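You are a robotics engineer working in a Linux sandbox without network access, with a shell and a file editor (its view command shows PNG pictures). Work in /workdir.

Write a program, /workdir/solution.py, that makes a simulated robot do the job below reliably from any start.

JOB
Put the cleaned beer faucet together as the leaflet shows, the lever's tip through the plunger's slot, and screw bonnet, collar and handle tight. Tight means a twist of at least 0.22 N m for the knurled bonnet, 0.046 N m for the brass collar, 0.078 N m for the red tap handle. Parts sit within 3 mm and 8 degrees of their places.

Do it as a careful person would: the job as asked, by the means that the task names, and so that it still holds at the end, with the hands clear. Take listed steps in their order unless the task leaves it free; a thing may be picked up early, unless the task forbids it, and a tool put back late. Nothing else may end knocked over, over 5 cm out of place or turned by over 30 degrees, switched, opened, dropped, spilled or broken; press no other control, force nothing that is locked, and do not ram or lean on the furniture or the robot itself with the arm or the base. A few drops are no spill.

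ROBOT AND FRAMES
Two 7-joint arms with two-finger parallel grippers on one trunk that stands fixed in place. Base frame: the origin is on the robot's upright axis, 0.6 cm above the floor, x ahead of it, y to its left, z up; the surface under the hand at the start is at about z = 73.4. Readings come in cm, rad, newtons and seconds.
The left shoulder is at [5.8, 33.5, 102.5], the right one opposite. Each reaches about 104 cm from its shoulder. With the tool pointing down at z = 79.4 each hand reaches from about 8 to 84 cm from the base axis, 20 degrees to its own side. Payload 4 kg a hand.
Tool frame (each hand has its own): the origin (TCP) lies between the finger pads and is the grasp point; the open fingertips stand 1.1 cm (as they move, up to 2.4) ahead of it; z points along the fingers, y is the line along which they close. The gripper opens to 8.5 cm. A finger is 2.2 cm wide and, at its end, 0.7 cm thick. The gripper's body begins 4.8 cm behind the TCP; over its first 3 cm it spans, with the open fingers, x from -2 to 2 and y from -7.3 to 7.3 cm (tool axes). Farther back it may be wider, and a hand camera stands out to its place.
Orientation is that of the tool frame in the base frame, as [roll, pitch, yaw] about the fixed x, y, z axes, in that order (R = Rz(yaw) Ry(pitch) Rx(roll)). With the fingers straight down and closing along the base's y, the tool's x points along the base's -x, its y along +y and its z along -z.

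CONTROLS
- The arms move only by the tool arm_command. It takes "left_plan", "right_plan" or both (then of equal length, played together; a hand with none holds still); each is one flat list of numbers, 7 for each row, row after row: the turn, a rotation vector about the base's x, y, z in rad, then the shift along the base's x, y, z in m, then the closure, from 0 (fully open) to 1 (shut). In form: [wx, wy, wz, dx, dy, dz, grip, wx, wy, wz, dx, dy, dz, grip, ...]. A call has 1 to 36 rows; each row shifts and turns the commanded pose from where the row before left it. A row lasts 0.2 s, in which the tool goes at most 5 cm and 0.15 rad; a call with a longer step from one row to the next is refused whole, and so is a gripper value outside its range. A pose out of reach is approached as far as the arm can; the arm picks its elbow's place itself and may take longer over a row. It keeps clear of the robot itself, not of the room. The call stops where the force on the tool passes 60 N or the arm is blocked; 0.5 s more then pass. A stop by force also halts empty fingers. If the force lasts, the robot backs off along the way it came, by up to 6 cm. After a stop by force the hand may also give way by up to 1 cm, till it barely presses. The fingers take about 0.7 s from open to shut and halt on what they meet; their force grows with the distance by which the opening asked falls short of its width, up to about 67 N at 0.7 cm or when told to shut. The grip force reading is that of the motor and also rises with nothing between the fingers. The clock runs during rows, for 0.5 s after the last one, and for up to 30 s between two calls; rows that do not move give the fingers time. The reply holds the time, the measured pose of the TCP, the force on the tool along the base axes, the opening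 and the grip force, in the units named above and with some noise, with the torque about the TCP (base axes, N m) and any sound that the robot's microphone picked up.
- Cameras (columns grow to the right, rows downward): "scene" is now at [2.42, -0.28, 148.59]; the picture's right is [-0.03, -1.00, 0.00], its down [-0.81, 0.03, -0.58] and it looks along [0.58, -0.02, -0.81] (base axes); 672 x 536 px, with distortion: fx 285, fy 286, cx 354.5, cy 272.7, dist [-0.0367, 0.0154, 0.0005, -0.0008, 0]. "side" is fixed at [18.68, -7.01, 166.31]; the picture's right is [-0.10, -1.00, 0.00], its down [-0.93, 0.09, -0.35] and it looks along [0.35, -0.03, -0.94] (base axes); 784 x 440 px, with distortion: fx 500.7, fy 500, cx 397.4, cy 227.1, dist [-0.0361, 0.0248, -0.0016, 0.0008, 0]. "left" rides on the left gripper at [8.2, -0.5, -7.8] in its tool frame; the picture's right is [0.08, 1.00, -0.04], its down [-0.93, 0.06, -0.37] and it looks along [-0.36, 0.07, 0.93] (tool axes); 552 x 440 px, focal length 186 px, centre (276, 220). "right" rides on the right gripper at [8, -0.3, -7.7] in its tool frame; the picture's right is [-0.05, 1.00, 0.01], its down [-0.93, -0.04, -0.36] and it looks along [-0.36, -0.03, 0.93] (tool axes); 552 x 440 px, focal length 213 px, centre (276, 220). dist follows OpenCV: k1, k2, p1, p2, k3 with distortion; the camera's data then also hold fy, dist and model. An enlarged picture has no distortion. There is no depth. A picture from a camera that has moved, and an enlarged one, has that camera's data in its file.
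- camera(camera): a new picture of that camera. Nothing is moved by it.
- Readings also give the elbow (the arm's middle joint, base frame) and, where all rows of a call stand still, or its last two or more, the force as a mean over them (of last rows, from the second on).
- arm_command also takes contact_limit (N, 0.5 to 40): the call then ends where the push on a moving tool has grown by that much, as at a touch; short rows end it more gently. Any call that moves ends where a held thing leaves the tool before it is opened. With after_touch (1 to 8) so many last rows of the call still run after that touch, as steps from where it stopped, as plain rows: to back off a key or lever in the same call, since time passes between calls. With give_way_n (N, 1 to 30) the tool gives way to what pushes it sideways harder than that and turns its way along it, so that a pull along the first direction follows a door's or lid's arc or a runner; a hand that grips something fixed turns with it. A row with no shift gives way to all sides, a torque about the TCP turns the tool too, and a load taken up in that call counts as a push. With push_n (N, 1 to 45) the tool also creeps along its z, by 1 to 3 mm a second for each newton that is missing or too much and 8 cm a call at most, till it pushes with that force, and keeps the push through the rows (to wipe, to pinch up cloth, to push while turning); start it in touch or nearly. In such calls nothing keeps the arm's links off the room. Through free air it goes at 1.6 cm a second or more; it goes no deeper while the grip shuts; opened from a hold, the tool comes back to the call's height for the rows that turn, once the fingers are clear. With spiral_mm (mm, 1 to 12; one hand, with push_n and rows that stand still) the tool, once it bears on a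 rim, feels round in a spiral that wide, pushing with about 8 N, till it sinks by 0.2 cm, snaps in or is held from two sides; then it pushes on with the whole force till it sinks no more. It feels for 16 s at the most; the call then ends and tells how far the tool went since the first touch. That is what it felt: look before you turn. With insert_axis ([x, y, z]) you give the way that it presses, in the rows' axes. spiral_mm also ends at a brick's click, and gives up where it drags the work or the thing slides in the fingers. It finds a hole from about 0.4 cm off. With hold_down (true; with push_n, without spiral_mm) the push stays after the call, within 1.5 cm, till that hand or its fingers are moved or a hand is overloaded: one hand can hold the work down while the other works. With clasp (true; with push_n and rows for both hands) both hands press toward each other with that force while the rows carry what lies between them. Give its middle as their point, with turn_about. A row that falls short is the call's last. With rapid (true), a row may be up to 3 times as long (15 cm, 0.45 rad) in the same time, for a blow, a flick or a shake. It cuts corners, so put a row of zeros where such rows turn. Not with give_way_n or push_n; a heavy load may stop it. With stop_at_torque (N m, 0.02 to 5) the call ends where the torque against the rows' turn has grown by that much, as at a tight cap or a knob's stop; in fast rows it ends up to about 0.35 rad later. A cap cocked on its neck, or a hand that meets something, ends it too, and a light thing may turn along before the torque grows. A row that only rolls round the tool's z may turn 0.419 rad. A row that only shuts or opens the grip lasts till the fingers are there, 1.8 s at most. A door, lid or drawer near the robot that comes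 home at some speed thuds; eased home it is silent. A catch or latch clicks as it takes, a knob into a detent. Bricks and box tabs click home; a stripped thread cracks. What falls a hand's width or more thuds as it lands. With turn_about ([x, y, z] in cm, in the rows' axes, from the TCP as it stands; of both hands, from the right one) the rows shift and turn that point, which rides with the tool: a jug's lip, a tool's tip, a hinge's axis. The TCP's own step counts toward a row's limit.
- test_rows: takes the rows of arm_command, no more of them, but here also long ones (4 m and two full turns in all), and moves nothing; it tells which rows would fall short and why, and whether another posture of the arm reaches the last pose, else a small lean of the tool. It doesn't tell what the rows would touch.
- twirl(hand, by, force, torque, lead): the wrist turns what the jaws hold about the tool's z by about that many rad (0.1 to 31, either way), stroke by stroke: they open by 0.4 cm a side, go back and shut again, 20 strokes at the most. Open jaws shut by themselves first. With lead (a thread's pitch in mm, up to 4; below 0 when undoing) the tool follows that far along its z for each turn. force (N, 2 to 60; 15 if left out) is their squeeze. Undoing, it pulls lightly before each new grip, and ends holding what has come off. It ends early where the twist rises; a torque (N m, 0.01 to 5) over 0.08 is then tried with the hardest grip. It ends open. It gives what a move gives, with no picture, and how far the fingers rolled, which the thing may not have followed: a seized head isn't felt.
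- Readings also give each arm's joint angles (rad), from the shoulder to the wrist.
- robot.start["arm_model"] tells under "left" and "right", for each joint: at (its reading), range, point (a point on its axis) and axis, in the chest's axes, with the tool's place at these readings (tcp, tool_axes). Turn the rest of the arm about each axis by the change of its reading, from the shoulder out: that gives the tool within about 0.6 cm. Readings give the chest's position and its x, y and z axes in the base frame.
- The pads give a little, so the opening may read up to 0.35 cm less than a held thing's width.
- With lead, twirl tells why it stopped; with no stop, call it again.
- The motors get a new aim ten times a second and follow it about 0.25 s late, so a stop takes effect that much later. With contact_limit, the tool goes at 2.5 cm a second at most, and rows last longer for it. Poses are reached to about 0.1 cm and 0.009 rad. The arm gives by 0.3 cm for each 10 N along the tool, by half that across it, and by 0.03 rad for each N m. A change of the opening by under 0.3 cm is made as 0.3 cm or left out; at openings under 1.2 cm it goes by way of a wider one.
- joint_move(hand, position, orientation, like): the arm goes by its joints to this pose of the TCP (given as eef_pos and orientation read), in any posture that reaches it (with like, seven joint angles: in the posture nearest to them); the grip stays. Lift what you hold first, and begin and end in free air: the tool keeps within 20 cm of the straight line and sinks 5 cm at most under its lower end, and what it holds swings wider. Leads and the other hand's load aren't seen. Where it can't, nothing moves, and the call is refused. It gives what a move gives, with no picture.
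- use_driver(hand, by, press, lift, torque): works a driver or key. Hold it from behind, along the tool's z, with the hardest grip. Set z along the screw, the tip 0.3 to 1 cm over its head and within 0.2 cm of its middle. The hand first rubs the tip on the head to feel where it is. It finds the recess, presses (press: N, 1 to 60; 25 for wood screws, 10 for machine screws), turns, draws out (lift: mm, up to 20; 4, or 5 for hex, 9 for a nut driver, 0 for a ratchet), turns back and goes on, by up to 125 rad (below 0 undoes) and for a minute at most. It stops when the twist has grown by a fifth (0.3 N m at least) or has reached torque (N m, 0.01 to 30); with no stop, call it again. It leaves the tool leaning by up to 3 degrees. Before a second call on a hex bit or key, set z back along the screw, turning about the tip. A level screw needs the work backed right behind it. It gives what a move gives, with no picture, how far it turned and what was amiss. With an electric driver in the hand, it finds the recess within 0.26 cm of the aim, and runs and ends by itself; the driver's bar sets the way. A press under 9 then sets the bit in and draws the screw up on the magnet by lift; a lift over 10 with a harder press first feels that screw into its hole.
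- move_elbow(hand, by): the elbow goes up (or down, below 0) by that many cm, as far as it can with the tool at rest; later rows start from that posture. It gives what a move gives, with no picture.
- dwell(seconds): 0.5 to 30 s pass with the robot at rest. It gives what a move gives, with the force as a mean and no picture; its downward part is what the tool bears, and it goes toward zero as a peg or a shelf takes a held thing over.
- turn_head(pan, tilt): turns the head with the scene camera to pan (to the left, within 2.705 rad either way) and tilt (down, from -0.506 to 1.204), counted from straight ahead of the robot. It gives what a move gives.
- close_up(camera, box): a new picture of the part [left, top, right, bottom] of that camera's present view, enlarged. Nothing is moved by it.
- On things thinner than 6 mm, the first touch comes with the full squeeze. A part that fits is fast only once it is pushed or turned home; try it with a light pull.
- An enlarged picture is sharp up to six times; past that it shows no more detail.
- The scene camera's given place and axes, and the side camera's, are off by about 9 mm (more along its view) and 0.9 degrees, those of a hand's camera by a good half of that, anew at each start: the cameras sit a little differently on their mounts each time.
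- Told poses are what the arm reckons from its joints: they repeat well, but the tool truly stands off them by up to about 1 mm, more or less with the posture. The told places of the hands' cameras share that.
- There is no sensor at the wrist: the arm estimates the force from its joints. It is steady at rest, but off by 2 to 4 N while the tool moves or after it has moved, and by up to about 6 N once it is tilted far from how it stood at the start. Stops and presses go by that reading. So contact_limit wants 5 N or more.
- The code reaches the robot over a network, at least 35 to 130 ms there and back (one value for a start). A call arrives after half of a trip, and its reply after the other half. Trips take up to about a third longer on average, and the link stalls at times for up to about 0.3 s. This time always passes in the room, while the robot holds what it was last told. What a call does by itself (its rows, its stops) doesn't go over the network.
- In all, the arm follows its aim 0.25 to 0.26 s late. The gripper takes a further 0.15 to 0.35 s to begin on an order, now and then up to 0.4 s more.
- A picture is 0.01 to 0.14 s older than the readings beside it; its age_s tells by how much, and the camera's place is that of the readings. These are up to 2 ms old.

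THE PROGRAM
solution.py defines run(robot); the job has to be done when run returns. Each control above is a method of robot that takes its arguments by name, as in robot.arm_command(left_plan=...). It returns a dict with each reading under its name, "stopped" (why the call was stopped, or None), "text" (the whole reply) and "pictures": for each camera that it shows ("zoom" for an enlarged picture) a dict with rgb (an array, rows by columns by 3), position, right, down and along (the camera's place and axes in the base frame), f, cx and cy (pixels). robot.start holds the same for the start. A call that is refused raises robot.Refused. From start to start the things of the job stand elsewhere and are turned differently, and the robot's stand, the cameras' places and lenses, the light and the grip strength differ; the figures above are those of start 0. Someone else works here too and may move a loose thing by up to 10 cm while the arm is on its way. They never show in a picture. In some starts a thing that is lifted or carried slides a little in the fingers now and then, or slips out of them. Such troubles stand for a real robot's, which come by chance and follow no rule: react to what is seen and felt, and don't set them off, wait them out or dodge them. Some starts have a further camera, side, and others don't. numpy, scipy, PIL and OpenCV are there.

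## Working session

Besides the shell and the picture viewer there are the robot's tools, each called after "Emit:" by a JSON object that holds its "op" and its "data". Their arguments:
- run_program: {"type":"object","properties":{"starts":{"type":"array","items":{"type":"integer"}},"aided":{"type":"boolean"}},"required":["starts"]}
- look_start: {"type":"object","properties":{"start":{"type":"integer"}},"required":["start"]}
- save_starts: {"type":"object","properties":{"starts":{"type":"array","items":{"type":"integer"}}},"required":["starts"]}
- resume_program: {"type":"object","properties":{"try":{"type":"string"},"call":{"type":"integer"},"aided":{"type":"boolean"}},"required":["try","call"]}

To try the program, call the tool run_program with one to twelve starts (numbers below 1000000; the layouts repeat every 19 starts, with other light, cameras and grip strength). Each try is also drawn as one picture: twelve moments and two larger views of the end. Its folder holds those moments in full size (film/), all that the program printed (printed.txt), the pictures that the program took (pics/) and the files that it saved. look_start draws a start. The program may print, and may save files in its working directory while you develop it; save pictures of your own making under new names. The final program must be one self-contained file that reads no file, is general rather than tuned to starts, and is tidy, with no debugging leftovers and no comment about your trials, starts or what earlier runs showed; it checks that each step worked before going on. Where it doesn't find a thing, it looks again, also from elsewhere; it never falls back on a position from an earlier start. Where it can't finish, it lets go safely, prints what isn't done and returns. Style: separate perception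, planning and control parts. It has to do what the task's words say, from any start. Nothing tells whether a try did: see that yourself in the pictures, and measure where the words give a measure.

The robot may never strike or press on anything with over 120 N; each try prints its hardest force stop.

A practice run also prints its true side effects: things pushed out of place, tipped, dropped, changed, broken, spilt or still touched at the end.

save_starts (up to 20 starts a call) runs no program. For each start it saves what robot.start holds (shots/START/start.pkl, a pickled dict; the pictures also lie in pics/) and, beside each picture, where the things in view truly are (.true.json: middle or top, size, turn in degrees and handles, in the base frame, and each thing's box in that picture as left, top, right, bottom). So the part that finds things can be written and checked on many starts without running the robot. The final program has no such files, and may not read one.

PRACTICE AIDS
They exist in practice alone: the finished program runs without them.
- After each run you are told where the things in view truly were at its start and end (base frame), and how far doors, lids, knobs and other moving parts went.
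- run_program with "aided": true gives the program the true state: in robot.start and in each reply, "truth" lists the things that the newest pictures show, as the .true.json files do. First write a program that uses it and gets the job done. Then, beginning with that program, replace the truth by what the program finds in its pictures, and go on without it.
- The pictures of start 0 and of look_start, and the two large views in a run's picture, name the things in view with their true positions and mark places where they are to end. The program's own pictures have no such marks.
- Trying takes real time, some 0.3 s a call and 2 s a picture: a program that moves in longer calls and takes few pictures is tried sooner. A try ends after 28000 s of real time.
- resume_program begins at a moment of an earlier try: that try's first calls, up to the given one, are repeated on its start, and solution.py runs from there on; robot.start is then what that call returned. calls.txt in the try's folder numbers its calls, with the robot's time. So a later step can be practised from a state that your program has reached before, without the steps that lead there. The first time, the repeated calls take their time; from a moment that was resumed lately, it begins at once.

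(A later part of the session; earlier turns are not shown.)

```bash
cd /workdir && cat src/m_job.py
```

```text
# ======================================================================================
# Control: the job
# ======================================================================================

class Assembly:
    TABLE = 73.4  # about where the table is, until the faucet is measured
    TRIES = 10    # for each part

    def __init__(self, robot):
        self.head = Head(robot)
        self.arms = [Arm(robot, side) for side in ("left", "right")]
        self.arm = None    # the arm at work
        self.held = None   # the part in its fingers, in the tool's frame
        self.gap = None    # how wide they stood before they closed
        self.bench = self.pan = self.first_views = self.first_places = None
        self.grasps, self.finds = [], []  # what has been tried for the present part
        self.pushed_home = None           # the part that was last felt to reach its seat

    def fit(self, part):
        """Put a part on and screw it down; after a setback, look anew and try again."""
        self.grasps, self.finds = [], []
        for attempt in range(self.TRIES):
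            try:
                if attempt or part not in self.bench.parts:
                    self.recover(part)
                if part not in self.bench.fitted:
                    self.pick(part)
                    self.insert(part)
                if part.torque:
                    self.tighten(part)
                return
            except Setback as why:
                print(f"Setback with the {part.name}: {why}.")
        raise Setback(f"the {part.name} didn't go on in {self.TRIES} tries")

    # ---- getting about

    def park(self, *arms):
        for arm in arms or self.arms:
            if not arm.parked:
                if self.bench:
                    arm.go(overhead(arm, arm.pose, self.bench.ceiling()), rest=0)
                arm.park()

    def travel(self, arm, hand, gap):
        """Take an empty hand, opened so wide, over everything to above the pose."""
        self.park(*(other for other in self.arms if other is not arm))
        self.arm, ceiling = arm, self.bench.ceiling()
        self.gap = arm.opening = gap
        arm.go(overhead(arm, arm.pose, ceiling), overhead(arm, hand, ceiling))

    def carry(self, hand):
        """Take the held part to above the pose, gently and low, so that it can't fall far."""
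        arm = self.arm
        way = low_way(arm.way_to(pose(level(hand.position) + Z * arm.position[2], hand.axes)),
                      hand.position[2], self.held, arm, self.bench)
        arm.go(*way, step=1.6)

    # ---- looking round

    def table_views(self):
        return [self.head.look(turn(Z * self.pan) @ [59, y, self.TABLE], 23) for y in (30, 0, -30)]

    def survey(self):
        """Find the faucet, set the three cameras right, and find the parts."""
        self.park()
        for self.pan in (0.0, -0.35, 0.35):
            tag("survey")  # DEV
            self.head.turn(self.pan)
            self.first_views = self.table_views()
            rough = spot(FAUCET, self.first_views, self.TABLE + FAUCET_HEIGHT, growth=0.045)
            close_view = self.head.look(rough.middle, 10)
            rough = fit(rough, [close_view], (0.3, 0.3, 0), 0.02 * Z, 0.02)
            show("rough", rough)  # DEV
            if rough.support > Bench.FOUND:
                self.bench = Bench(rough)
                faucet = self.look_closer(rough)
                show("faucet", faucet)  # DEV
                if faucet.support > Bench.FOUND:
                    register(close_view, rough, faucet)
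                    self.bench = Bench(faucet)
                    self.take_stock(self.first_views)
                    self.first_places = dict(self.bench.parts)
                    return
        raise Setback("the faucet isn't to be seen")

    def look_closer(self, faucet):
        far, near = sorted(self.arms, key=lambda arm: -length(faucet.position - arm.shoulder))
        self.calibrate(far, faucet)
        self.park()
        self.calibrate(near, faucet)
        near.opening, views = near.OPEN, []
        tag("faucet")  # DEV
        for offset in ((-7, 0, 10), (0, -6 * near.sign, 10), (3, 3 * near.sign, 10)):
            near.go(within_reach(near, pose(faucet.position + offset, pointing_down(1.6 * near.sign))))
            views.append(near.look(faucet.position - 3 * Z, 7.5))
        self.park()
        return measure_faucet(faucet, views)

    def calibrate(self, arm, faucet):
        """Let a hand's camera look at its own fingers, with the table as a background."""
        tag("fingers")  # DEV
        for ahead, aside, yaw in ((-10, 12, 1.2), (-4, 6, 2.0), (-12, 0, 1.6)):
            arm.go(within_reach(arm, pose(faucet.position + [ahead, aside * arm.sign, 13],
                                          pointing_down(yaw * arm.sign))))
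            arm.mount, views = Mount(), []
            for opening, sides in ((arm.OPEN, (-1, 1)), (2.0, (0,))):
                arm.jaws(opening)
                for side in sides:
                    pad = arm.pose.at([0.3, side * (opening / 2 + 0.3), fingertip_reach(opening) - 2])
                    views.append((arm.width, arm.look(pad, 2.5)))
            if calibrate(arm.mount, views) > Bench.SURE:
                note("mount", arm.side, arm.mount.error)  # DEV
                return
        raise Setback(f"the {arm.side} camera doesn't make out its fingers")

    def take_stock(self, views):
        """Find the stands, and on them the parts that are not on the faucet."""
        bench = self.bench
        tag("stock")  # DEV
        bench.find_stands(views, self.head.look(bench.faucet.position + 22 * X, 38))
        bench.parts = {part: body for part, body in bench.parts.items() if part in bench.fitted}
        for name, reach in (("board", 11), ("rest", 4)):
            if name in bench.stands:
                view = self.head.look(bench.stands[name].position + 2 * Z, 11)
                if name == "board":
                    bench.follow_board(view)
                bench.find_parts(name, view, reach)

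    # ---- after a setback

    def recover(self, part):
        """Get the hand free, and know again where the part is."""
        tag("recover " + part.name)  # DEV
        if self.free_hand(part):
            return
        last, faucet = self.bench.parts.get(part), self.bench.faucet
        if last and length(level(last.middle - faucet.position)) < 8:
            for _ in self.hover(faucet.position + [(0, 0, 0), (-6, 0, 0)]):
                if self.inspect(part) is not None:
                    return
        self.search_for(part)

    def free_hand(self, part):
        """Let go of whatever is in the fingers; tells whether the part was set down on the table."""
        if self.held and self.arm.holds and not self.bench.engages(part, self.held.riding(self.arm)):
            self.put_down(part)
            return True
        if self.arm and not self.arm.parked:
            self.let_go(part)
        return False

    def put_down(self, part):
        arm, bench = self.arm, self.bench
        place = plan_placing(arm, part, self.held, bench, ON_TABLE)
        if not place:
            place = self.held.riding(pose(free_spot(bench, part), pointing_down(1.6 * arm.sign)))
            place = place.moved(Z * (bench.table - place.skin[:, 2].min()))
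        hand = carrier(self.held, place)
        self.carry(hand.moved(1.5 * Z))
        arm.go(hand.moved(1.5 * Z), contact_limit=15)
        arm.play([hand.moved(-0.5 * Z)], step=0.2, contact_limit=7)
        self.let_go(part)
        bench.parts[part] = place

    def hover(self, points):
        """Bring a hand over each of the points in turn, where there is room."""
        for point in points:
            look = plan_look(self.arms, point, self.bench)
            if look:
                self.travel(*look, 4.0)
                yield self.arm

    def search_for(self, part):
        """Look for a part all over the table.

        A find counts less if it led to nothing before, or if the table looks as ever there
        although the part has left its first place.
        """
        def changed(body):
            return has_changed(body, self.first_views, views, bench.bodies(but=part))

        bench, first, best = self.bench, self.first_places.get(part), None
        self.park()
        views = self.table_views()
        self.take_stock(views)
        left = [first] if first and changed(first) else []
        for found in filter(None, self.sightings(part, views)):
            found.support *= 0.7 ** sum(length(found.middle - other.middle) < 0.7 for other in self.finds + left)
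            if left:
                found.support *= {True: 1, None: 0.8, False: 0.5}[changed(found)]
            best = best_of([best, found])
            if best.support > bench.CERTAIN:
                break
        if not best:
            raise Setback(f"the {part.name} isn't to be seen")
        show(part.name, best); true(part.name)  # DEV
        bench.parts[part] = best
        self.finds.append(best)

    def sightings(self, part, views):
        """Finds of a part: on its stand, where the table has changed, behind things, anywhere."""
        bench = self.bench
        yield bench.parts.pop(part, None)
        tag("search " + part.name)  # DEV
        for place in changes(self.first_views, views, bench.table + 0.5)[:10]:
            yield bench.find(part, self.head.look(place, 8), place, 6)
        foot = bench.faucet.at(-Z * FAUCET_HEIGHT)
        for place in (foot, *(stand.position for stand in bench.stands.values() if stand.solids is not LEAFLET)):
            for arm in self.hover(place + [(6, 7, 0), (6, -7, 0)]):
                yield bench.find(part, arm.look(place, 12), place, 12)
        self.park()
        for place in foot + grid(18, (18, 36, 0)):
            yield bench.find(part, self.head.look(place, 11), place, 10)

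    # ---- taking a part

    def approach(self, part):
        """Go over the part and look at it, until it is where it was expected; gives the grasp."""
        bench, failed = self.bench, list(self.grasps)
        for _ in range(4):
            planned = bench.parts[part]
            arm, grasp = plan_pick(self.arms, part, bench, failed)
            self.grasps.append(grasp.hand)
            self.travel(arm, backed_off(grasp.hand), grasp.width + SPARE)
            bench.follow_parts(part, arm.look(planned.middle, 8))
            if much_the_same(bench.parts[part], planned):
                hand = following(grasp, planned, bench.parts[part])
                arm.go(within_reach(arm, backed_off(hand)), contact_limit=12)
                bench.pinpoint(part, arm.look(bench.parts[part].middle, 1.5 + planned.extent))
                hand = following(grasp, planned, bench.parts[part])
                if much_the_same(bench.parts[part], planned) and reaches(arm, hand):
                    return replace(grasp, hand=hand)
        raise Setback("it doesn't keep still")

    def pick(self, part):
        """Take the part and draw it clear of what it rests on."""
        tag("pick " + part.name)  # DEV
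        grasp = self.approach(part)
        self.finds, self.pushed_home = [], None
        arm, bench, body = self.arm, self.bench, self.bench.parts[part]
        hand = grasp.hand.moved(-0.3 * grasp.low * grasp.hand.axis)
        arm.go(backed_off(hand, LIFT - 1), hand, step=0.5, contact_limit=10)
        arm.settle(np.zeros(3), hand.position)
        if grasp.low:
            arm.touch_down()
        held = body.seen_from(arm)
        arm.jaws(max(grasp.width - part.squeeze, 0), on_ground=grasp.low)
        true(part.name)  # DEV
        if not -0.2 < arm.width - grasp.width < 0.25:
            raise Setback(f"the jaws closed to {arm.width:.1f} cm, not to {grasp.width:.1f}")
        self.held = held.moved(-Y * held.at(Z * grasp.hold)[1])
        del bench.parts[part]
        if bench.engages(part, body):
            self.draw_out(part)
        else:
            arm.go(within_reach(arm, arm.aim.moved(Z * (1.2 if grasp.low else 2.4))), step=0.5, contact_limit=20)

    def draw_out(self, part):
        arm, clear = self.arm, self.bench.goal(part, part.mouth + 1)
        way = -clear.axis * self.held.riding(arm).seen_from(clear).position[2]
        arm.go(arm.pose.moved(way), step=0.5, contact_limit=20)

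    # ---- putting it on

    def line_up(self, part):
        """Bring the held part before its seat and look at both; gives the seat and the entry point."""
        arm, bench = self.arm, self.bench
        for _ in range(3):
            seat = plan_placing(arm, part, self.held, bench, ON_FAUCET)
            if not seat:
                raise Setback("it can't be put on as it is held")
            spin = seat.seen_from(bench.goal(part, 0)).axes
            waiting = bench.goal(part, part.mouth + part.stand_off, spin)
            hand, middle = carrier(self.held, waiting), bench.goal(part, part.mouth / 2).position
            self.carry(min((hand.moved(side * 4 * level(hand.axes[:, 1]) + Z) for side in (-1, 1)),
                           key=lambda hand: length(wrist(arm, hand))))
            views = [arm.look(middle, 4.2)]
            arm.go(within_reach(arm, hand))
            views.append(arm.look(middle, 4.2))
            if not arm.holds:
                raise Setback("it has left the fingers")
            self.held = in_hand(part, self.held, arm.look_at(self.held.riding(arm)))
            true(part.name); show(part.name, self.held.riding(arm))  # DEV
            for view in views:
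                view.load = self.held.riding(view.hand)
            bench.follow_faucet(views)
            if angle_of(self.held.riding(arm), waiting) < (0.15 if part is PLUNGER else 0.1):
                entry = bench.stem_top(views) if part.mouth == STEM_TOP else bench.goal(part, part.mouth).position
                return bench.goal(part, release_point(part, self.held), spin), entry
        raise Setback("it keeps sliding in the fingers")

    def insert(self, part):
        """Slide the held part home, let go of it, and see that it sits there."""
        arm = self.arm
        tag("insert " + part.name)  # DEV
        for last_try in (False, True):
            seat, entry = self.line_up(part)
            home = carrier(self.held, seat)
            before = home.moved(entry - seat.position + 0.4 * seat.axis)
            arm.go(before, contact_limit=12)
            arm.settle(self.held.position, before.at(self.held.position))
            overshoot = 0.2 * (release_point(part, self.held) == part.seat)
            home = home.moved(arm.aim.position - before.position - overshoot * seat.axis)
            self.push(arm.aim.moved(-0.8 * seat.axis), home)
            if not self.reached(part, seat):
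                arm.feel_in(-seat.axis)
            if part is LEVER and not self.reached(part, seat):
                self.find_slot(seat)
            if self.reached(part, seat):
                break
            if last_try:
                raise Setback("it doesn't go home")
            self.draw_out(part)
        self.pushed_home = part
        self.let_go(part)
        self.inspect(part)
        if part not in self.bench.fitted:
            raise Setback("it isn't seen to sit right")

    def push(self, *stations):
        self.arm.play(stations, step=0.3, rest=2, contact_limit=8)
        if not self.arm.holds:
            raise Setback("it has left the fingers")

    def reached(self, part, seat):
        note("at", self.held.riding(self.arm).seen_from(seat).position)  # DEV
        return self.held.riding(self.arm).seen_from(seat).position[2] < part.leeway

    def find_slot(self, seat):
        """Turn the lever in the neck, step by step, until its blade goes through the plunger's slot."""
        arm, lever = self.arm, self.held.riding(self.arm)
        if not self.bench.engages(LEVER, lever):
            return
        if not held_lengthwise(self.held):
            raise Setback("it has to be taken anew from above")
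        surroundings = Surroundings(self.bench, but=LEVER)
        steps = 0
        for end in (2, -9, 13):
            while steps != end:
                hand = carrier(self.held, lever.moved(spin=0.25 * (steps + np.sign(end)) * seat.axis))
                if strain(arm, hand) + surroundings.crowding(hand, arm.width) == np.inf:
                    break
                steps += np.sign(end)
                arm.play([arm.aim.moved(0.3 * Z), hand.moved(0.3 * Z)])
                self.push(hand.moved(Z * (seat.position[2] - lever.position[2] - 0.2)))
                if self.reached(LEVER, seat):
                    return

    def let_go(self, part):
        """Open the jaws and draw the hand back."""
        arm, bench = self.arm, self.bench
        if self.held:
            bench.parts[part], self.held = self.held.riding(arm), None
        arm.jaws(self.gap)
        back = bench.goal(part, 0).axis * (part is PLUNGER and length(arm.position - bench.faucet.position) < 7)
        arm.go(within_reach(arm, backed_off(arm.pose).moved(back)), step=1.5)

    def inspect(self, part):
        """Look how far along its way in a part sits."""
        view = self.arm.look(self.bench.goal(part, 3).position, 4.5)
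        true(part.name)  # DEV
        return self.bench.review(part, view, part is self.pushed_home)

    # ---- screwing it down

    def tighten(self, part):
        """Screw a part down until it stands the torque twice running.

        One that seems to have bound before it is home is undone and screwed down once more.
        """
        bench = self.bench
        tag("tighten " + part.name)  # DEV
        arm, spin = plan_twirl(self.arms, part, bench)
        self.travel(arm, twirling_pose(part, bench, part.seat, spin), part.width * bench.scale + SPARE)
        firm = met = trusted = False
        for _ in range(8):
            along = self.inspect(part)
            if part not in bench.fitted:
                raise Setback("it isn't seen on its thread")
            trusted |= met and along < part.tight + 0.2
            if firm and trusted:
                self.let_go(part)
                return
            hand = twirling_pose(part, bench, max(along, part.tight), spin)
            arm.go(hand, step=0.5, contact_limit=10)
            arm.settle(np.zeros(3), hand.position)
            if firm:
                arm.twirl(-9, 2 * part.torque)
                arm.jaws(self.gap)
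                met, trusted = False, True
            met_before = met
            rolled, met = arm.twirl(31, part.torque)
            firm = met and (met_before or rolled < 0.3)
        raise Setback("it doesn't screw down")


def run(robot):
    job, done = Assembly(robot), []
    JOB[0] = job  # DEV
    part = PARTS[0]
    try:
        job.survey()
        for part in PARTS:
            job.fit(part)
            done.append(part)
        print("The faucet is together; bonnet, collar and handle are tight.")
    except Setback as why:
        print(f"Stopped: {why}. Not done: {', '.join(left.name for left in PARTS if left not in done)}.")
    finally:
        try:
            if part not in done:
                job.free_hand(part)
            job.park()
        except Setback as why:
            print(f"The hands couldn't be taken away: {why}.")
```

```bash
cd /workdir && cat src/d_view.py src/e_fit.py src/f_search.py src/k_arm.py
```

```text
# ======================================================================================
# Perception: pictures and outline fitting
# ======================================================================================

class Mount:
    """How a camera truly sits against its told pose: a shift and a turn in its own axes."""

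    SPREAD = np.array([0.5, 0.5, 0.7, 0.01, 0.01, 0.01])

    def __init__(self, error=(0.0,) * 6):
        self.error = np.array(error)


class View:
    """One picture together with its camera."""

    def __init__(self, picture, mount):
        self.rgb, self.mount = np.asarray(picture["rgb"], np.uint8), mount
        self.f, self.centre = picture["f"], np.array([picture["cx"], picture["cy"]]) - 0.5
        self.size = np.array(self.rgb.shape[1::-1])
        self.told_position = np.array(picture["position"], float)
        axes = np.column_stack([picture[name] for name in ("right", "down", "along")])
        self.told_axes = Rotation.from_matrix(axes).as_matrix()
        self.tone = cv2.GaussianBlur(np.sqrt(self.rgb.astype(np.float32) + 10), (0, 0), 0.8)
        steps = np.linalg.norm(self.tone[::3, 2::3] - self.tone[::3, :-2:3], axis=2) / 2
        self.grain = max(float(np.median(steps)), 0.02)
        self.hand, self.load, self.edge_maps = None, None, {}

    @property
    def screens(self):
        return [body for body in (self.hand, self.load) if body]

    def from_tool(self):
        """The same picture with everything told in the frame of the tool that carries the camera."""
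        view = copy.copy(self)
        view.told_position = self.hand.local(self.told_position)
        view.told_axes = self.hand.axes.T @ self.told_axes
        view.hand = Body(self.hand.solids, np.zeros(3))
        return view

    def mounted(self, error):
        view = copy.copy(self)
        view.mount = Mount(error)
        return view

    def pose(self, error=None):
        error = self.mount.error if error is None else error
        return self.told_position + self.told_axes @ error[:3], self.told_axes @ turn(error[3:])

    @property
    def eye(self):
        return self.pose()[0]

    def project(self, points, error=None):
        eye, axes = self.pose(error)
        seen = (points - eye) @ axes
        return self.centre + self.f * seen[..., :2] / np.maximum(seen[..., 2:], 1e-3)

    def ray(self, pixels):
        offsets = (np.asarray(pixels, float) - self.centre) / self.f
        return unit(np.insert(offsets, 2, 1.0, axis=-1) @ self.pose()[1].T)

    def on_level(self, pixels, height):
        rays, eye = self.ray(pixels), self.eye
        return eye + rays * (height - eye[2]) / rays[..., 2:]

    def shows(self, pixels, margin=3):
        return ((pixels > margin) & (pixels < self.size - 1 - margin)).all(axis=-1)

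    def pixel_size(self, point):
        eye, axes = self.pose()
        return max((point - eye) @ axes[:, 2], 1.0) / self.f

    def sample(self, image, pixels):
        return cv2.remap(image, pixels.astype(np.float32), None, cv2.INTER_LINEAR,
                         borderMode=cv2.BORDER_REPLICATE)

    def visible(self, body, screens):
        """Pixels all over what is to be seen of a body."""
        points = body.skins[0]
        for screen in (body, *screens, *self.screens):
            points = points[~screen.hides(points, self.eye)]
        pixels = self.project(points)
        return pixels[self.shows(pixels)]

    def colours(self, body, screens):
        """The colours seen on a body, against the brightness of what lies round it."""
        pixels = self.visible(body, screens)
        if len(pixels) < 4:
            return np.zeros((0, 3))
        around = self.sample(self.tone, (3 * pixels - 2 * pixels.mean(axis=0))[None])[0] ** 2
        return self.sample(self.tone, pixels[None])[0] ** 2 / np.percentile(around[:, 1], 70)


class Trace:
    """A body's outline laid over a view, with the picture's edge strength across each point."""

    def __init__(self, body, view, reach, screens=(), gap=5.0):
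        self.spacing = gap * view.pixel_size(body.position)
        local, tangents = body.outline(view.eye, self.spacing, [*screens, *view.screens])
        pixels = view.project(body.at(local))
        along = view.project(body.at(local + 0.01 * tangents)) - pixels
        shortening = np.linalg.norm(along, axis=1) * view.pixel_size(body.position) / 0.01
        keep = view.shows(pixels) & (shortening > 0.2)
        self.local, self.pixels, along = local[keep], pixels[keep], unit(along[keep])
        self.normals = along[:, ::-1] * [1, -1]
        self.offsets = np.arange(-reach, reach + 1.0)
        self.strength = np.zeros((len(self.local), len(self.offsets)))
        if len(self.local):
            across = np.arange(-reach - 1, reach + 2.0)[:, None] * self.normals[:, None]
            lines = [view.sample(view.tone, (self.pixels + k * along)[:, None] + across)
                     for k in (-2, -1, 0, 1, 2)]
            mean = np.mean(lines, axis=0)
            slope = np.linalg.norm(mean[:, 2:] - mean[:, :-2], axis=2) / 2
            stray = np.linalg.norm(lines[4] + lines[3] - lines[1] - lines[0], axis=2)[:, 1:-1] / 6
            self.strength = np.maximum(slope - stray, 0) / view.grain

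    def travel(self, body, view):
        """How many pixels each point goes across its edge, were the body and view as given."""
        return ((view.project(body.at(self.local)) - self.pixels) * self.normals).sum(axis=1)

    def nearest_edges(self, spread):
        """For each point, the offset in pixels of the likeliest edge, and a weight for it."""
        s = self.strength
        peaks = (s[:, 1:-1] >= s[:, :-2]) & (s[:, 1:-1] > s[:, 2:]) & (s[:, 1:-1] > 1.5)
        trust = peaks * s[:, 1:-1] ** 2 / (s[:, 1:-1] ** 2 + 16)
        rank = trust * s[:, 1:-1] ** 0.25 * np.exp(-0.5 * (self.offsets[1:-1] / spread) ** 2)
        rows, best = np.arange(len(s)), rank.argmax(axis=1)
        left, middle, right = (s[rows, best + k] for k in range(3))
        fraction = 0.5 * (right - left) / np.maximum(2 * middle - left - right, 1e-6)
        return self.offsets[best + 1] + np.clip(fraction, -0.5, 0.5), trust[rows, best]


NARROW = 6, 4, 2.5, 1.5, 1.5  # how many pixels off an edge may be, from round to round
WIDE = 10, *NARROW


def adjust(sightings, count, spreads, play, screens=()):
    """Lay outlines on the pictures' edges.

    `sightings(state)` lists (body, view, camera error) for a state of `count` numbers that
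    are each expected to lie within about one of zero. Each view may be off by `play` cm.
    Gives the best state and the share of the outlines that then lies on edges.
    """
    first = sightings(np.zeros(count))
    state = np.zeros(count + 2 * len(first))

    def placed(state):
        slips = play * state[count:].reshape(-1, 2)
        return [(body.moved(view.told_axes[:, :2] @ slip), view.mounted(error))
                for (body, view, error), slip in zip(sightings(state[:count]), slips)]

    for spread in spreads:
        traces = [Trace(body, view, int(2 * spread + 2), screens) for body, view in placed(state)]
        offsets, trust = np.hstack([trace.nearest_edges(spread) for trace in traces])
        if len(offsets) < 12:
            return state[:count], 0.0
        slopes = np.column_stack([
            np.concatenate([trace.travel(*pair) for trace, pair in zip(traces, placed(state + nudge))])
            for nudge in 1e-3 * np.eye(len(state))]) / 1e-3
        step = np.zeros(len(state))
        for width in spread * np.array([1, 0.7, 0.5, 0.4, 0.4, 0.4]):
            weights = 0.1 * trust / (1 + ((offsets - slopes @ step) / width) ** 2) ** 2
            weights *= min(1, 4 / spread ** 2)
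            normal = slopes.T @ (slopes * weights[:, None]) + np.eye(len(state))
            step = np.linalg.solve(normal, slopes.T @ (weights * offsets) - state)
        state += step
    return state[:count], float(np.mean(trust * (abs(offsets - slopes @ step) < 1.3)))


def fit(body, views, shift=0.3, spin=0.0, growth=0.0, screens=(), spreads=NARROW, play=0.02):
    """The body moved onto its outline in the views, by about the given shift, spin and growth."""
    def moved(state):
        return body.moved(state[:3] * shift, state[3:6] * spin, state[6] * growth)

    state, support = adjust(lambda state: [(moved(state), view, view.mount.error) for view in views],
                            7, spreads, play, screens)
    found = moved(state)
    found.support = support
    return found


def weigh_anew(candidates, view, known):
    """Count only those edges for a candidate that the known bodies neither hide nor account for."""
    def places_and_bearings(trace):
        x, y = trace.normals.T
        return np.c_[trace.pixels / radius, x * x - y * y, 2 * x * y]

    radius = max(3.5, 0.13 / view.pixel_size(candidates[0].middle)) if candidates else 1
    accounted = KDTree(np.vstack([places_and_bearings(Trace(body, view, 1, known, gap=3)) for body in known]))
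    for body in candidates:
        trace = Trace(body, view, 5, known)
        offsets, trust = trace.nearest_edges(1.5)
        own = accounted.query(places_and_bearings(trace))[0] > 1
        whole = len(body.outline(view.eye, trace.spacing)[0])
        body.support = float(trust[own & (abs(offsets) < 1.5)].sum() / max(own.sum(), whole / 2))


def calibrate(mount, pad_views):
    """Find how a hand camera sits from its pictures of the pads, given as (opening, view)."""
    def sightings(state):
        return [(Body([pad], Y * side * 0.02 * wider), view, mount.error + state[:6] * Mount.SPREAD)
                for (opening, view), wider in zip(pad_views, state[6:])
                for pad, side in zip(pads(opening), (-1, 1))]

    pad_views = [(opening, view.from_tool()) for opening, view in pad_views]
    for _, view in pad_views:
        view.hand = None
    offsets = grid(0.08, (1.6, 1.6, 2.0))
    scores = sum(match(Body(pads(opening), np.zeros(3)), offsets, view, 0.08) for opening, view in pad_views)
    mount.error[:3] -= offsets[scores.argmax()] @ pad_views[0][1].told_axes
    state, support = adjust(sightings, 6 + len(pad_views), (6, 4, 3, 2, 1.5, 1.5), 0.002)
    mount.error += state[:6] * Mount.SPREAD
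    return support


def register(view, seen, known):
    """Correct a camera's mount so that a body it has seen lies where it is known to be."""
    def sightings(state):
        return [(known, view, view.mount.error + 1.6 * state * Mount.SPREAD)]

    eye, axes = view.pose()
    miss = known.position - eye - (seen.position - eye) * known.scale / seen.scale
    swing = 0.6 * np.cross(known.position - eye, miss) / length(known.position - eye) ** 2
    view.mount.error += np.r_[(miss - np.cross(swing, known.position - eye)) @ axes, swing @ axes]
    state, _ = adjust(sightings, 6, NARROW, 0.002)
    view.mount.error += 1.6 * state * Mount.SPREAD


BEARINGS = 12


def edge_maps(view, shrink):
    """For each edge direction, a reduced picture of where such an edge is near."""
    if shrink not in view.edge_maps:
        if 0 not in view.edge_maps:
            slope = (cv2.Scharr(view.tone, -1, 1, 0) + 1j * cv2.Scharr(view.tone, -1, 0, 1)) / 32
            doubled = (slope ** 2).sum(axis=2)
            doubled /= abs(doubled) + max(16 * view.grain ** 2, 0.03)
            view.edge_maps[0] = [np.float32(np.maximum((doubled * np.exp(-2j * angle)).real, 0) ** 3)
                                 for angle in np.arange(BEARINGS) * np.pi / BEARINGS]
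        near = cv2.getStructuringElement(cv2.MORPH_ELLIPSE, (2 * int(0.7 * shrink) + 1,) * 2)
        maps = np.array([cv2.resize(cv2.dilate(cv2.blur(edges, (3, 3)), near), None, fx=1 / shrink,
                                    fy=1 / shrink, interpolation=cv2.INTER_AREA)
                         for edges in view.edge_maps[0]])
        view.edge_maps[shrink] = np.pad(maps - 0.5 * maps.mean(axis=0), ((0, 0), (1, 1), (1, 1)))
    return view.edge_maps[shrink]


def match(body, offsets, view, cell):
    """How well the body's outline lies on the view's edges, for each of the offsets."""
    points, tangents = body.outline(view.eye, body.extent / 14)
    shrink = max(1, round(cell / view.pixel_size(body.position)))
    maps = edge_maps(view, shrink)
    along = view.project(body.at(points + 0.01 * tangents)) - view.project(body.at(points))
    bearing = np.round(np.arctan2(-along[:, 0], along[:, 1]) * BEARINGS / np.pi).astype(int) % BEARINGS
    eye, axes = view.pose()
    x, y, z = (np.float32(offsets @ axis)[:, None] + np.float32((body.at(points) - eye) @ axis)
               for axis in axes.T)
    zoom, centre = np.float32(view.f / shrink) / np.maximum(z, 1), (view.centre + 0.5) / shrink + 1
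    columns = np.clip(x * zoom + np.float32(centre[0]), 0, maps.shape[2] - 1).astype(np.int32)
    rows = np.clip(y * zoom + np.float32(centre[1]), 0, maps.shape[1] - 1).astype(np.int32)
    weights = np.linalg.norm(along, axis=1)
    return maps[bearing, rows, columns] @ np.float32(weights / max(weights.sum(), 1e-6))


def grid(cell, reach):
    """Offsets `cell` apart, up to `reach` either way along x, y and z."""
    steps = [cell * np.arange(-round(r / cell), round(r / cell) + 1) for r in reach]
    return np.stack(np.meshgrid(*steps), axis=-1).reshape(-1, 3)


def best_distinct(bodies, count):
    kept = []
    for body in sorted(bodies, key=lambda body: -body.support):
        if len(kept) < count and not any(
                length(body.position - other.position) < body.extent / 4
                and length(body.axes - other.axes) < 0.6 for other in kept):
            kept.append(body)
    return kept


def slide(guesses, views, cell, reach, ground, peaks=1):
    """Each guess shifted, by up to `reach` and along the ground, to where it matches the views best."""
    found = []
    for guess in guesses:
        offsets = grid(cell, reach)
        if ground:
            offsets[:, 2] += ground(guess.middle + offsets) - ground(guess.middle)
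        scores = np.mean([match(guess, offsets, view, cell) for view in views], axis=0)
        for _ in range(peaks):
            best = scores.argmax()
            if scores[best] > -1:
                found.append(guess.moved(offsets[best]))
                found[-1].support = float(scores[best])
                scores[np.linalg.norm(offsets - offsets[best], axis=1) < guess.extent / 2] = -1
    return found


def search(guesses, views, cell, reach, spin=(0, 0, 0), growth=0.0, count=4, screens=(), ground=None):
    """The best few placings of the guesses, from coarse to fine, each fitted to its outline.

    `spin` is the turn from one guess to the next, and `growth` how far their size may be off.
    """
    free, spin = np.sign(reach), np.array(spin, float)
    beam = best_distinct(slide(guesses, views, cell, reach, ground, max(3, 5 * count // len(guesses))), 5 * count)
    variants = [body.moved(spin=spin * share, growth=more) for body in beam
                for share in ((-1 / 3, 0, 1 / 3) if spin.any() else (0,)) for more in {-growth, 0, growth}]
    beam = best_distinct(slide(variants, views, cell / 2.5, 1.6 * cell * free, ground), count)
    first = max(cell / 2.5 / views[0].pixel_size(beam[0].position), 2)
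    spreads = np.geomspace(first, 1.5, 4)
    return best_distinct([fit(body, views, cell * free, spin / 2, growth / 2, screens, spreads)
                          for body in beam], count)


# ======================================================================================
# Control: the arms and the cameras
# ======================================================================================

def lens_of(picture):
    return picture["f"], np.array([picture["cx"], picture["cy"]]), np.array(np.shape(picture["rgb"])[1::-1])


def zoom_box(lens, seen, span):
    """The part of a camera's view that holds `span` cm round a point given in its axes."""
    f, centre, size = lens
    middle = centre + f * seen[:2] / seen[2]
    zoom = np.clip(size[1] * seen[2] ** 2 / (2 * span * f * length(seen)), 1.05, 6)
    half = size / zoom / 2
    middle = np.clip(middle, half, size - half)
    return [float(v) for v in (*(middle - half), *(middle + half))]


class Head:
    """The scene camera on the head."""

    def __init__(self, robot):
        self.robot, self.mount, self.picture = robot, Mount(), None

    def turn(self, pan):
        self.robot.turn_head(pan=pan, tilt=0.9)
        self.picture = self.robot.camera(camera="scene")["pictures"]["scene"]

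    def look(self, point, span):
        """An enlarged picture that shows at least `span` cm round the point."""
        eye, axes = View(self.picture, Mount()).pose()
        box = zoom_box(lens_of(self.picture), (point - eye) @ axes, span)
        picture = self.robot.close_up(camera="scene", box=box)["pictures"]["zoom"]
        view = View(picture, self.mount)
        keep(None, view, picture)  # DEV
        return view


class Arm:
    """One arm with its gripper and its camera."""

    OPEN = 8.5
    EASY_POSTURE = [-0.6, 0.35, 0.0, 1.65, 0.0, 1.15, 1.55]
    STEP = 0.1  # the arm takes up its aim in steps of this length

    def __init__(self, robot, side):
        self.robot, self.side = robot, side
        self.sign = 1 if side == "left" else -1
        self.shoulder = np.array(robot.start["chest position"]) + [5.8, 33.5 * self.sign, 0]
        self.mount, self.camera_seats = Mount(), []
        self._read(robot.start)
        self.aim, self.opening = self.pose, min(self.width, self.OPEN)
        picture = robot.start["pictures"].get(side) or robot.camera(camera=side)["pictures"][side]
        self.lens = lens_of(picture)
        self._view(picture)

    # ---- readings

    @property
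    def pose(self):
        return pose(self.position, self.axes)

    @property
    def holds(self):
        """Whether something keeps the jaws from closing as far as they were told."""
        return self.width > self.opening + 0.2

    @property
    def parked(self):
        return self.position[1] * self.sign > 56 and self.position[2] > 98

    def _read(self, reply):
        def reading(name):
            return np.array(reply[f"{self.side}_{name}"], float)

        self.position, self.width = reading("eef_pos"), float(reading("width"))
        self.axes = Rotation.from_euler("xyz", reading("orientation")).as_matrix()
        self.force = reading("mean force" if f"{self.side}_mean force" in reply else "force")
        self.joints = reading("joint angles")

    def _call(self, control, **arguments):
        try:
            reply = control(**arguments)
        except self.robot.Refused as why:
            raise Setback(f"the robot refused: {why}") from None
        self._read(reply)
        trace(self, reply, arguments)  # DEV
        return reply

    # ---- camera

    def _view(self, picture):
        view = View(picture, self.mount)
        self.camera_seats.append(self.axes.T @ np.c_[view.told_axes, view.told_position - self.position])
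        seat = np.median(self.camera_seats, axis=0)
        self.camera = pose(seat[:, 3], Rotation.from_matrix(seat[:, :3]).as_matrix())
        hand = carrier(self.camera, pose(view.told_position, view.told_axes))
        view.hand = Body(gripper(round(self.width, 1)), hand.position, hand.axes)
        keep(self, view, picture)  # DEV
        return view

    def look(self, point, span):
        """An enlarged picture that shows at least `span` cm round the point."""
        seen = (self.camera.riding(self).local(point) - self.mount.error[:3]) @ turn(self.mount.error[3:])
        reply = self.robot.close_up(camera=self.side, box=zoom_box(self.lens, seen, span))
        return self._view(reply["pictures"]["zoom"])

    def look_at(self, body):
        """An enlarged picture of a whole body."""
        eye, sights = self.camera.riding(self).position, body.skin
        middle = unit(unit(sights - eye).min(axis=0) + unit(sights - eye).max(axis=0))
        return self.look(eye + 10 * middle, 0.9 + 10 * np.linalg.norm(unit(sights - eye) - middle, axis=1).max())

    # ---- moves

    def _split(self, hand, roll):
        """An orientation as a lean off the vertical and a yaw, with the wrist rolled about so far."""
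        lean = turn_between(-Z, hand.axis)
        about = heading(wrist(self, hand)) + self.sign * roll
        return np.r_[turn_vector(lean), about + wrapped(heading(-(lean.T @ hand.axes)[:, 0]) - about)]

    def way_to(self, *stations, step=1.5):
        """Poses, a row apart, from the aim through the stations, never past the wrist's end stop."""
        way, start = [self.aim], self._split(self.aim, np.pi - self.joints[6])
        for station in stations:
            end, shift = self._split(station, 2.7), station.position - way[-1].position
            if abs(wrapped(end[3] - start[3])) < 0.2 and length(level(shift)) < 8:
                end[3] = start[3] + wrapped(end[3] - start[3])
            swing = length((end - start)[:3]) + abs(end[3] - start[3])
            count = int(np.ceil(max(length(shift) / step, swing / 0.14, 1) - 1e-6))
            way += [pose(position, turn(angles[:3]) @ pointing_down(angles[3])) for position, angles in
                    zip(np.linspace(way[-1].position, station.position, count + 1)[1:],
                        np.linspace(start, end, count + 1)[1:])]
            start = end
        return way

    def play(self, stations=(), step=4.0, rest=1, **options):
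        """Go through the stations and stand still for some rows; tells why it stopped early, if so."""
        way = self.way_to(*stations, step=step)
        rows = [np.r_[turn_vector(after.axes @ before.axes.T), (after.position - before.position) / 100]
                for before, after in zip(way, way[1:])] + [np.zeros(6)] * rest
        closure = np.clip(1 - self.opening / self.OPEN, 0, 1)
        for first in range(0, len(rows), 36):
            plan = [float(v) for row in rows[first:first + 36] for v in (*row, closure)]
            stopped = self._call(self.robot.arm_command, **{f"{self.side}_plan": plan}, **options)["stopped"]
            if stopped:
                self.aim = self.pose
                return stopped
        self.aim = stations[-1] if stations else self.aim
        return None

    def go(self, *stations, step=4.0, **options):
        """Go through stations in free air."""
        for route in (stations, stations[-1:]):
            stopped = self.play(route, step, **options)
            if stopped:
                raise Setback(stopped)
            miss = self.aim.seen_from(self)
            if length(miss.position) < 0.3 and length(turn_vector(miss.axes)) < 0.04:
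                return
            self.aim = self.pose
        raise Setback(f"the {self.side} hand fell short of its goal")

    def park(self):
        """Go aside, out of the way of the other arm and out of the head's sight, elbow up."""
        aside = pose([40, 58 * self.sign, 100], pointing_down(2.2 * self.sign))
        if abs(self.joints - self.EASY_POSTURE)[[2, 4]].max() < 0.8 and self.joints[1] > 0:
            self.go(aside)
            return
        for station in (None, aside, pose([32, 36 * self.sign, 104], aside.axes)):
            if station:
                self.play([station])
            try:
                self._call(self.robot.joint_move, hand=self.side, position=aside.position.tolist(),
                           orientation=Rotation.from_matrix(aside.axes).as_euler("xyz").tolist(),
                           like=self.EASY_POSTURE)
                return
            except Setback:
                continue
            finally:
                self.aim = self.pose
        self.go(aside)

    def settle(self, point, target):
        """Bring a point that rides with the tool as close to its target as the arm's steps allow."""
        for _ in range(4):
            miss = target - self.pose.at(point)
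            if abs(miss).max() < 0.6 * self.STEP:
                return
            slack = np.clip(self.aim.position - self.position, -0.7 * self.STEP, 0.7 * self.STEP)
            self.aim = pose(self.position + slack, self.aim.axes)
            steps = np.where(abs(miss) < 0.6 * self.STEP, 0, np.round(miss / self.STEP))
            self.go(pose(self.position + self.STEP * steps, self.aim.axes))

    def feel_in(self, direction):
        """Press lightly and feel round until the held part sinks in."""
        self.play(rest=3, push_n=8, spiral_mm=3, insert_axis=[float(v) for v in direction])
        self.aim = self.pose

    def touch_down(self):
        """Go on until the fingertips bear lightly on the ground."""
        self.play(rest=4, push_n=4)
        self.aim = pose(self.position, self.aim.axes)

    def jaws(self, opening, on_ground=False):
        self.opening = opening
        if on_ground:
            self.touch_down()
        else:
            self.play(rest=3)

    def twirl(self, by, torque):
        """Screw what lies between the jaws; gives how far they rolled and whether the torque was met."""
        reply = self._call(self.robot.twirl, hand=self.side, by=by, force=15, torque=torque,
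                           lead=float(np.copysign(1.5, by)))
        self.aim, self.opening = self.pose, self.width
        why = reply["stopped"] or ""
        slipped = re.search(r"at about ([\d.]+) N m", why)
        met = float(slipped[1]) > 0.7 * torque if slipped else "torque asked" in why
        return abs(reply.get("fingers rolled", 0)), met
```

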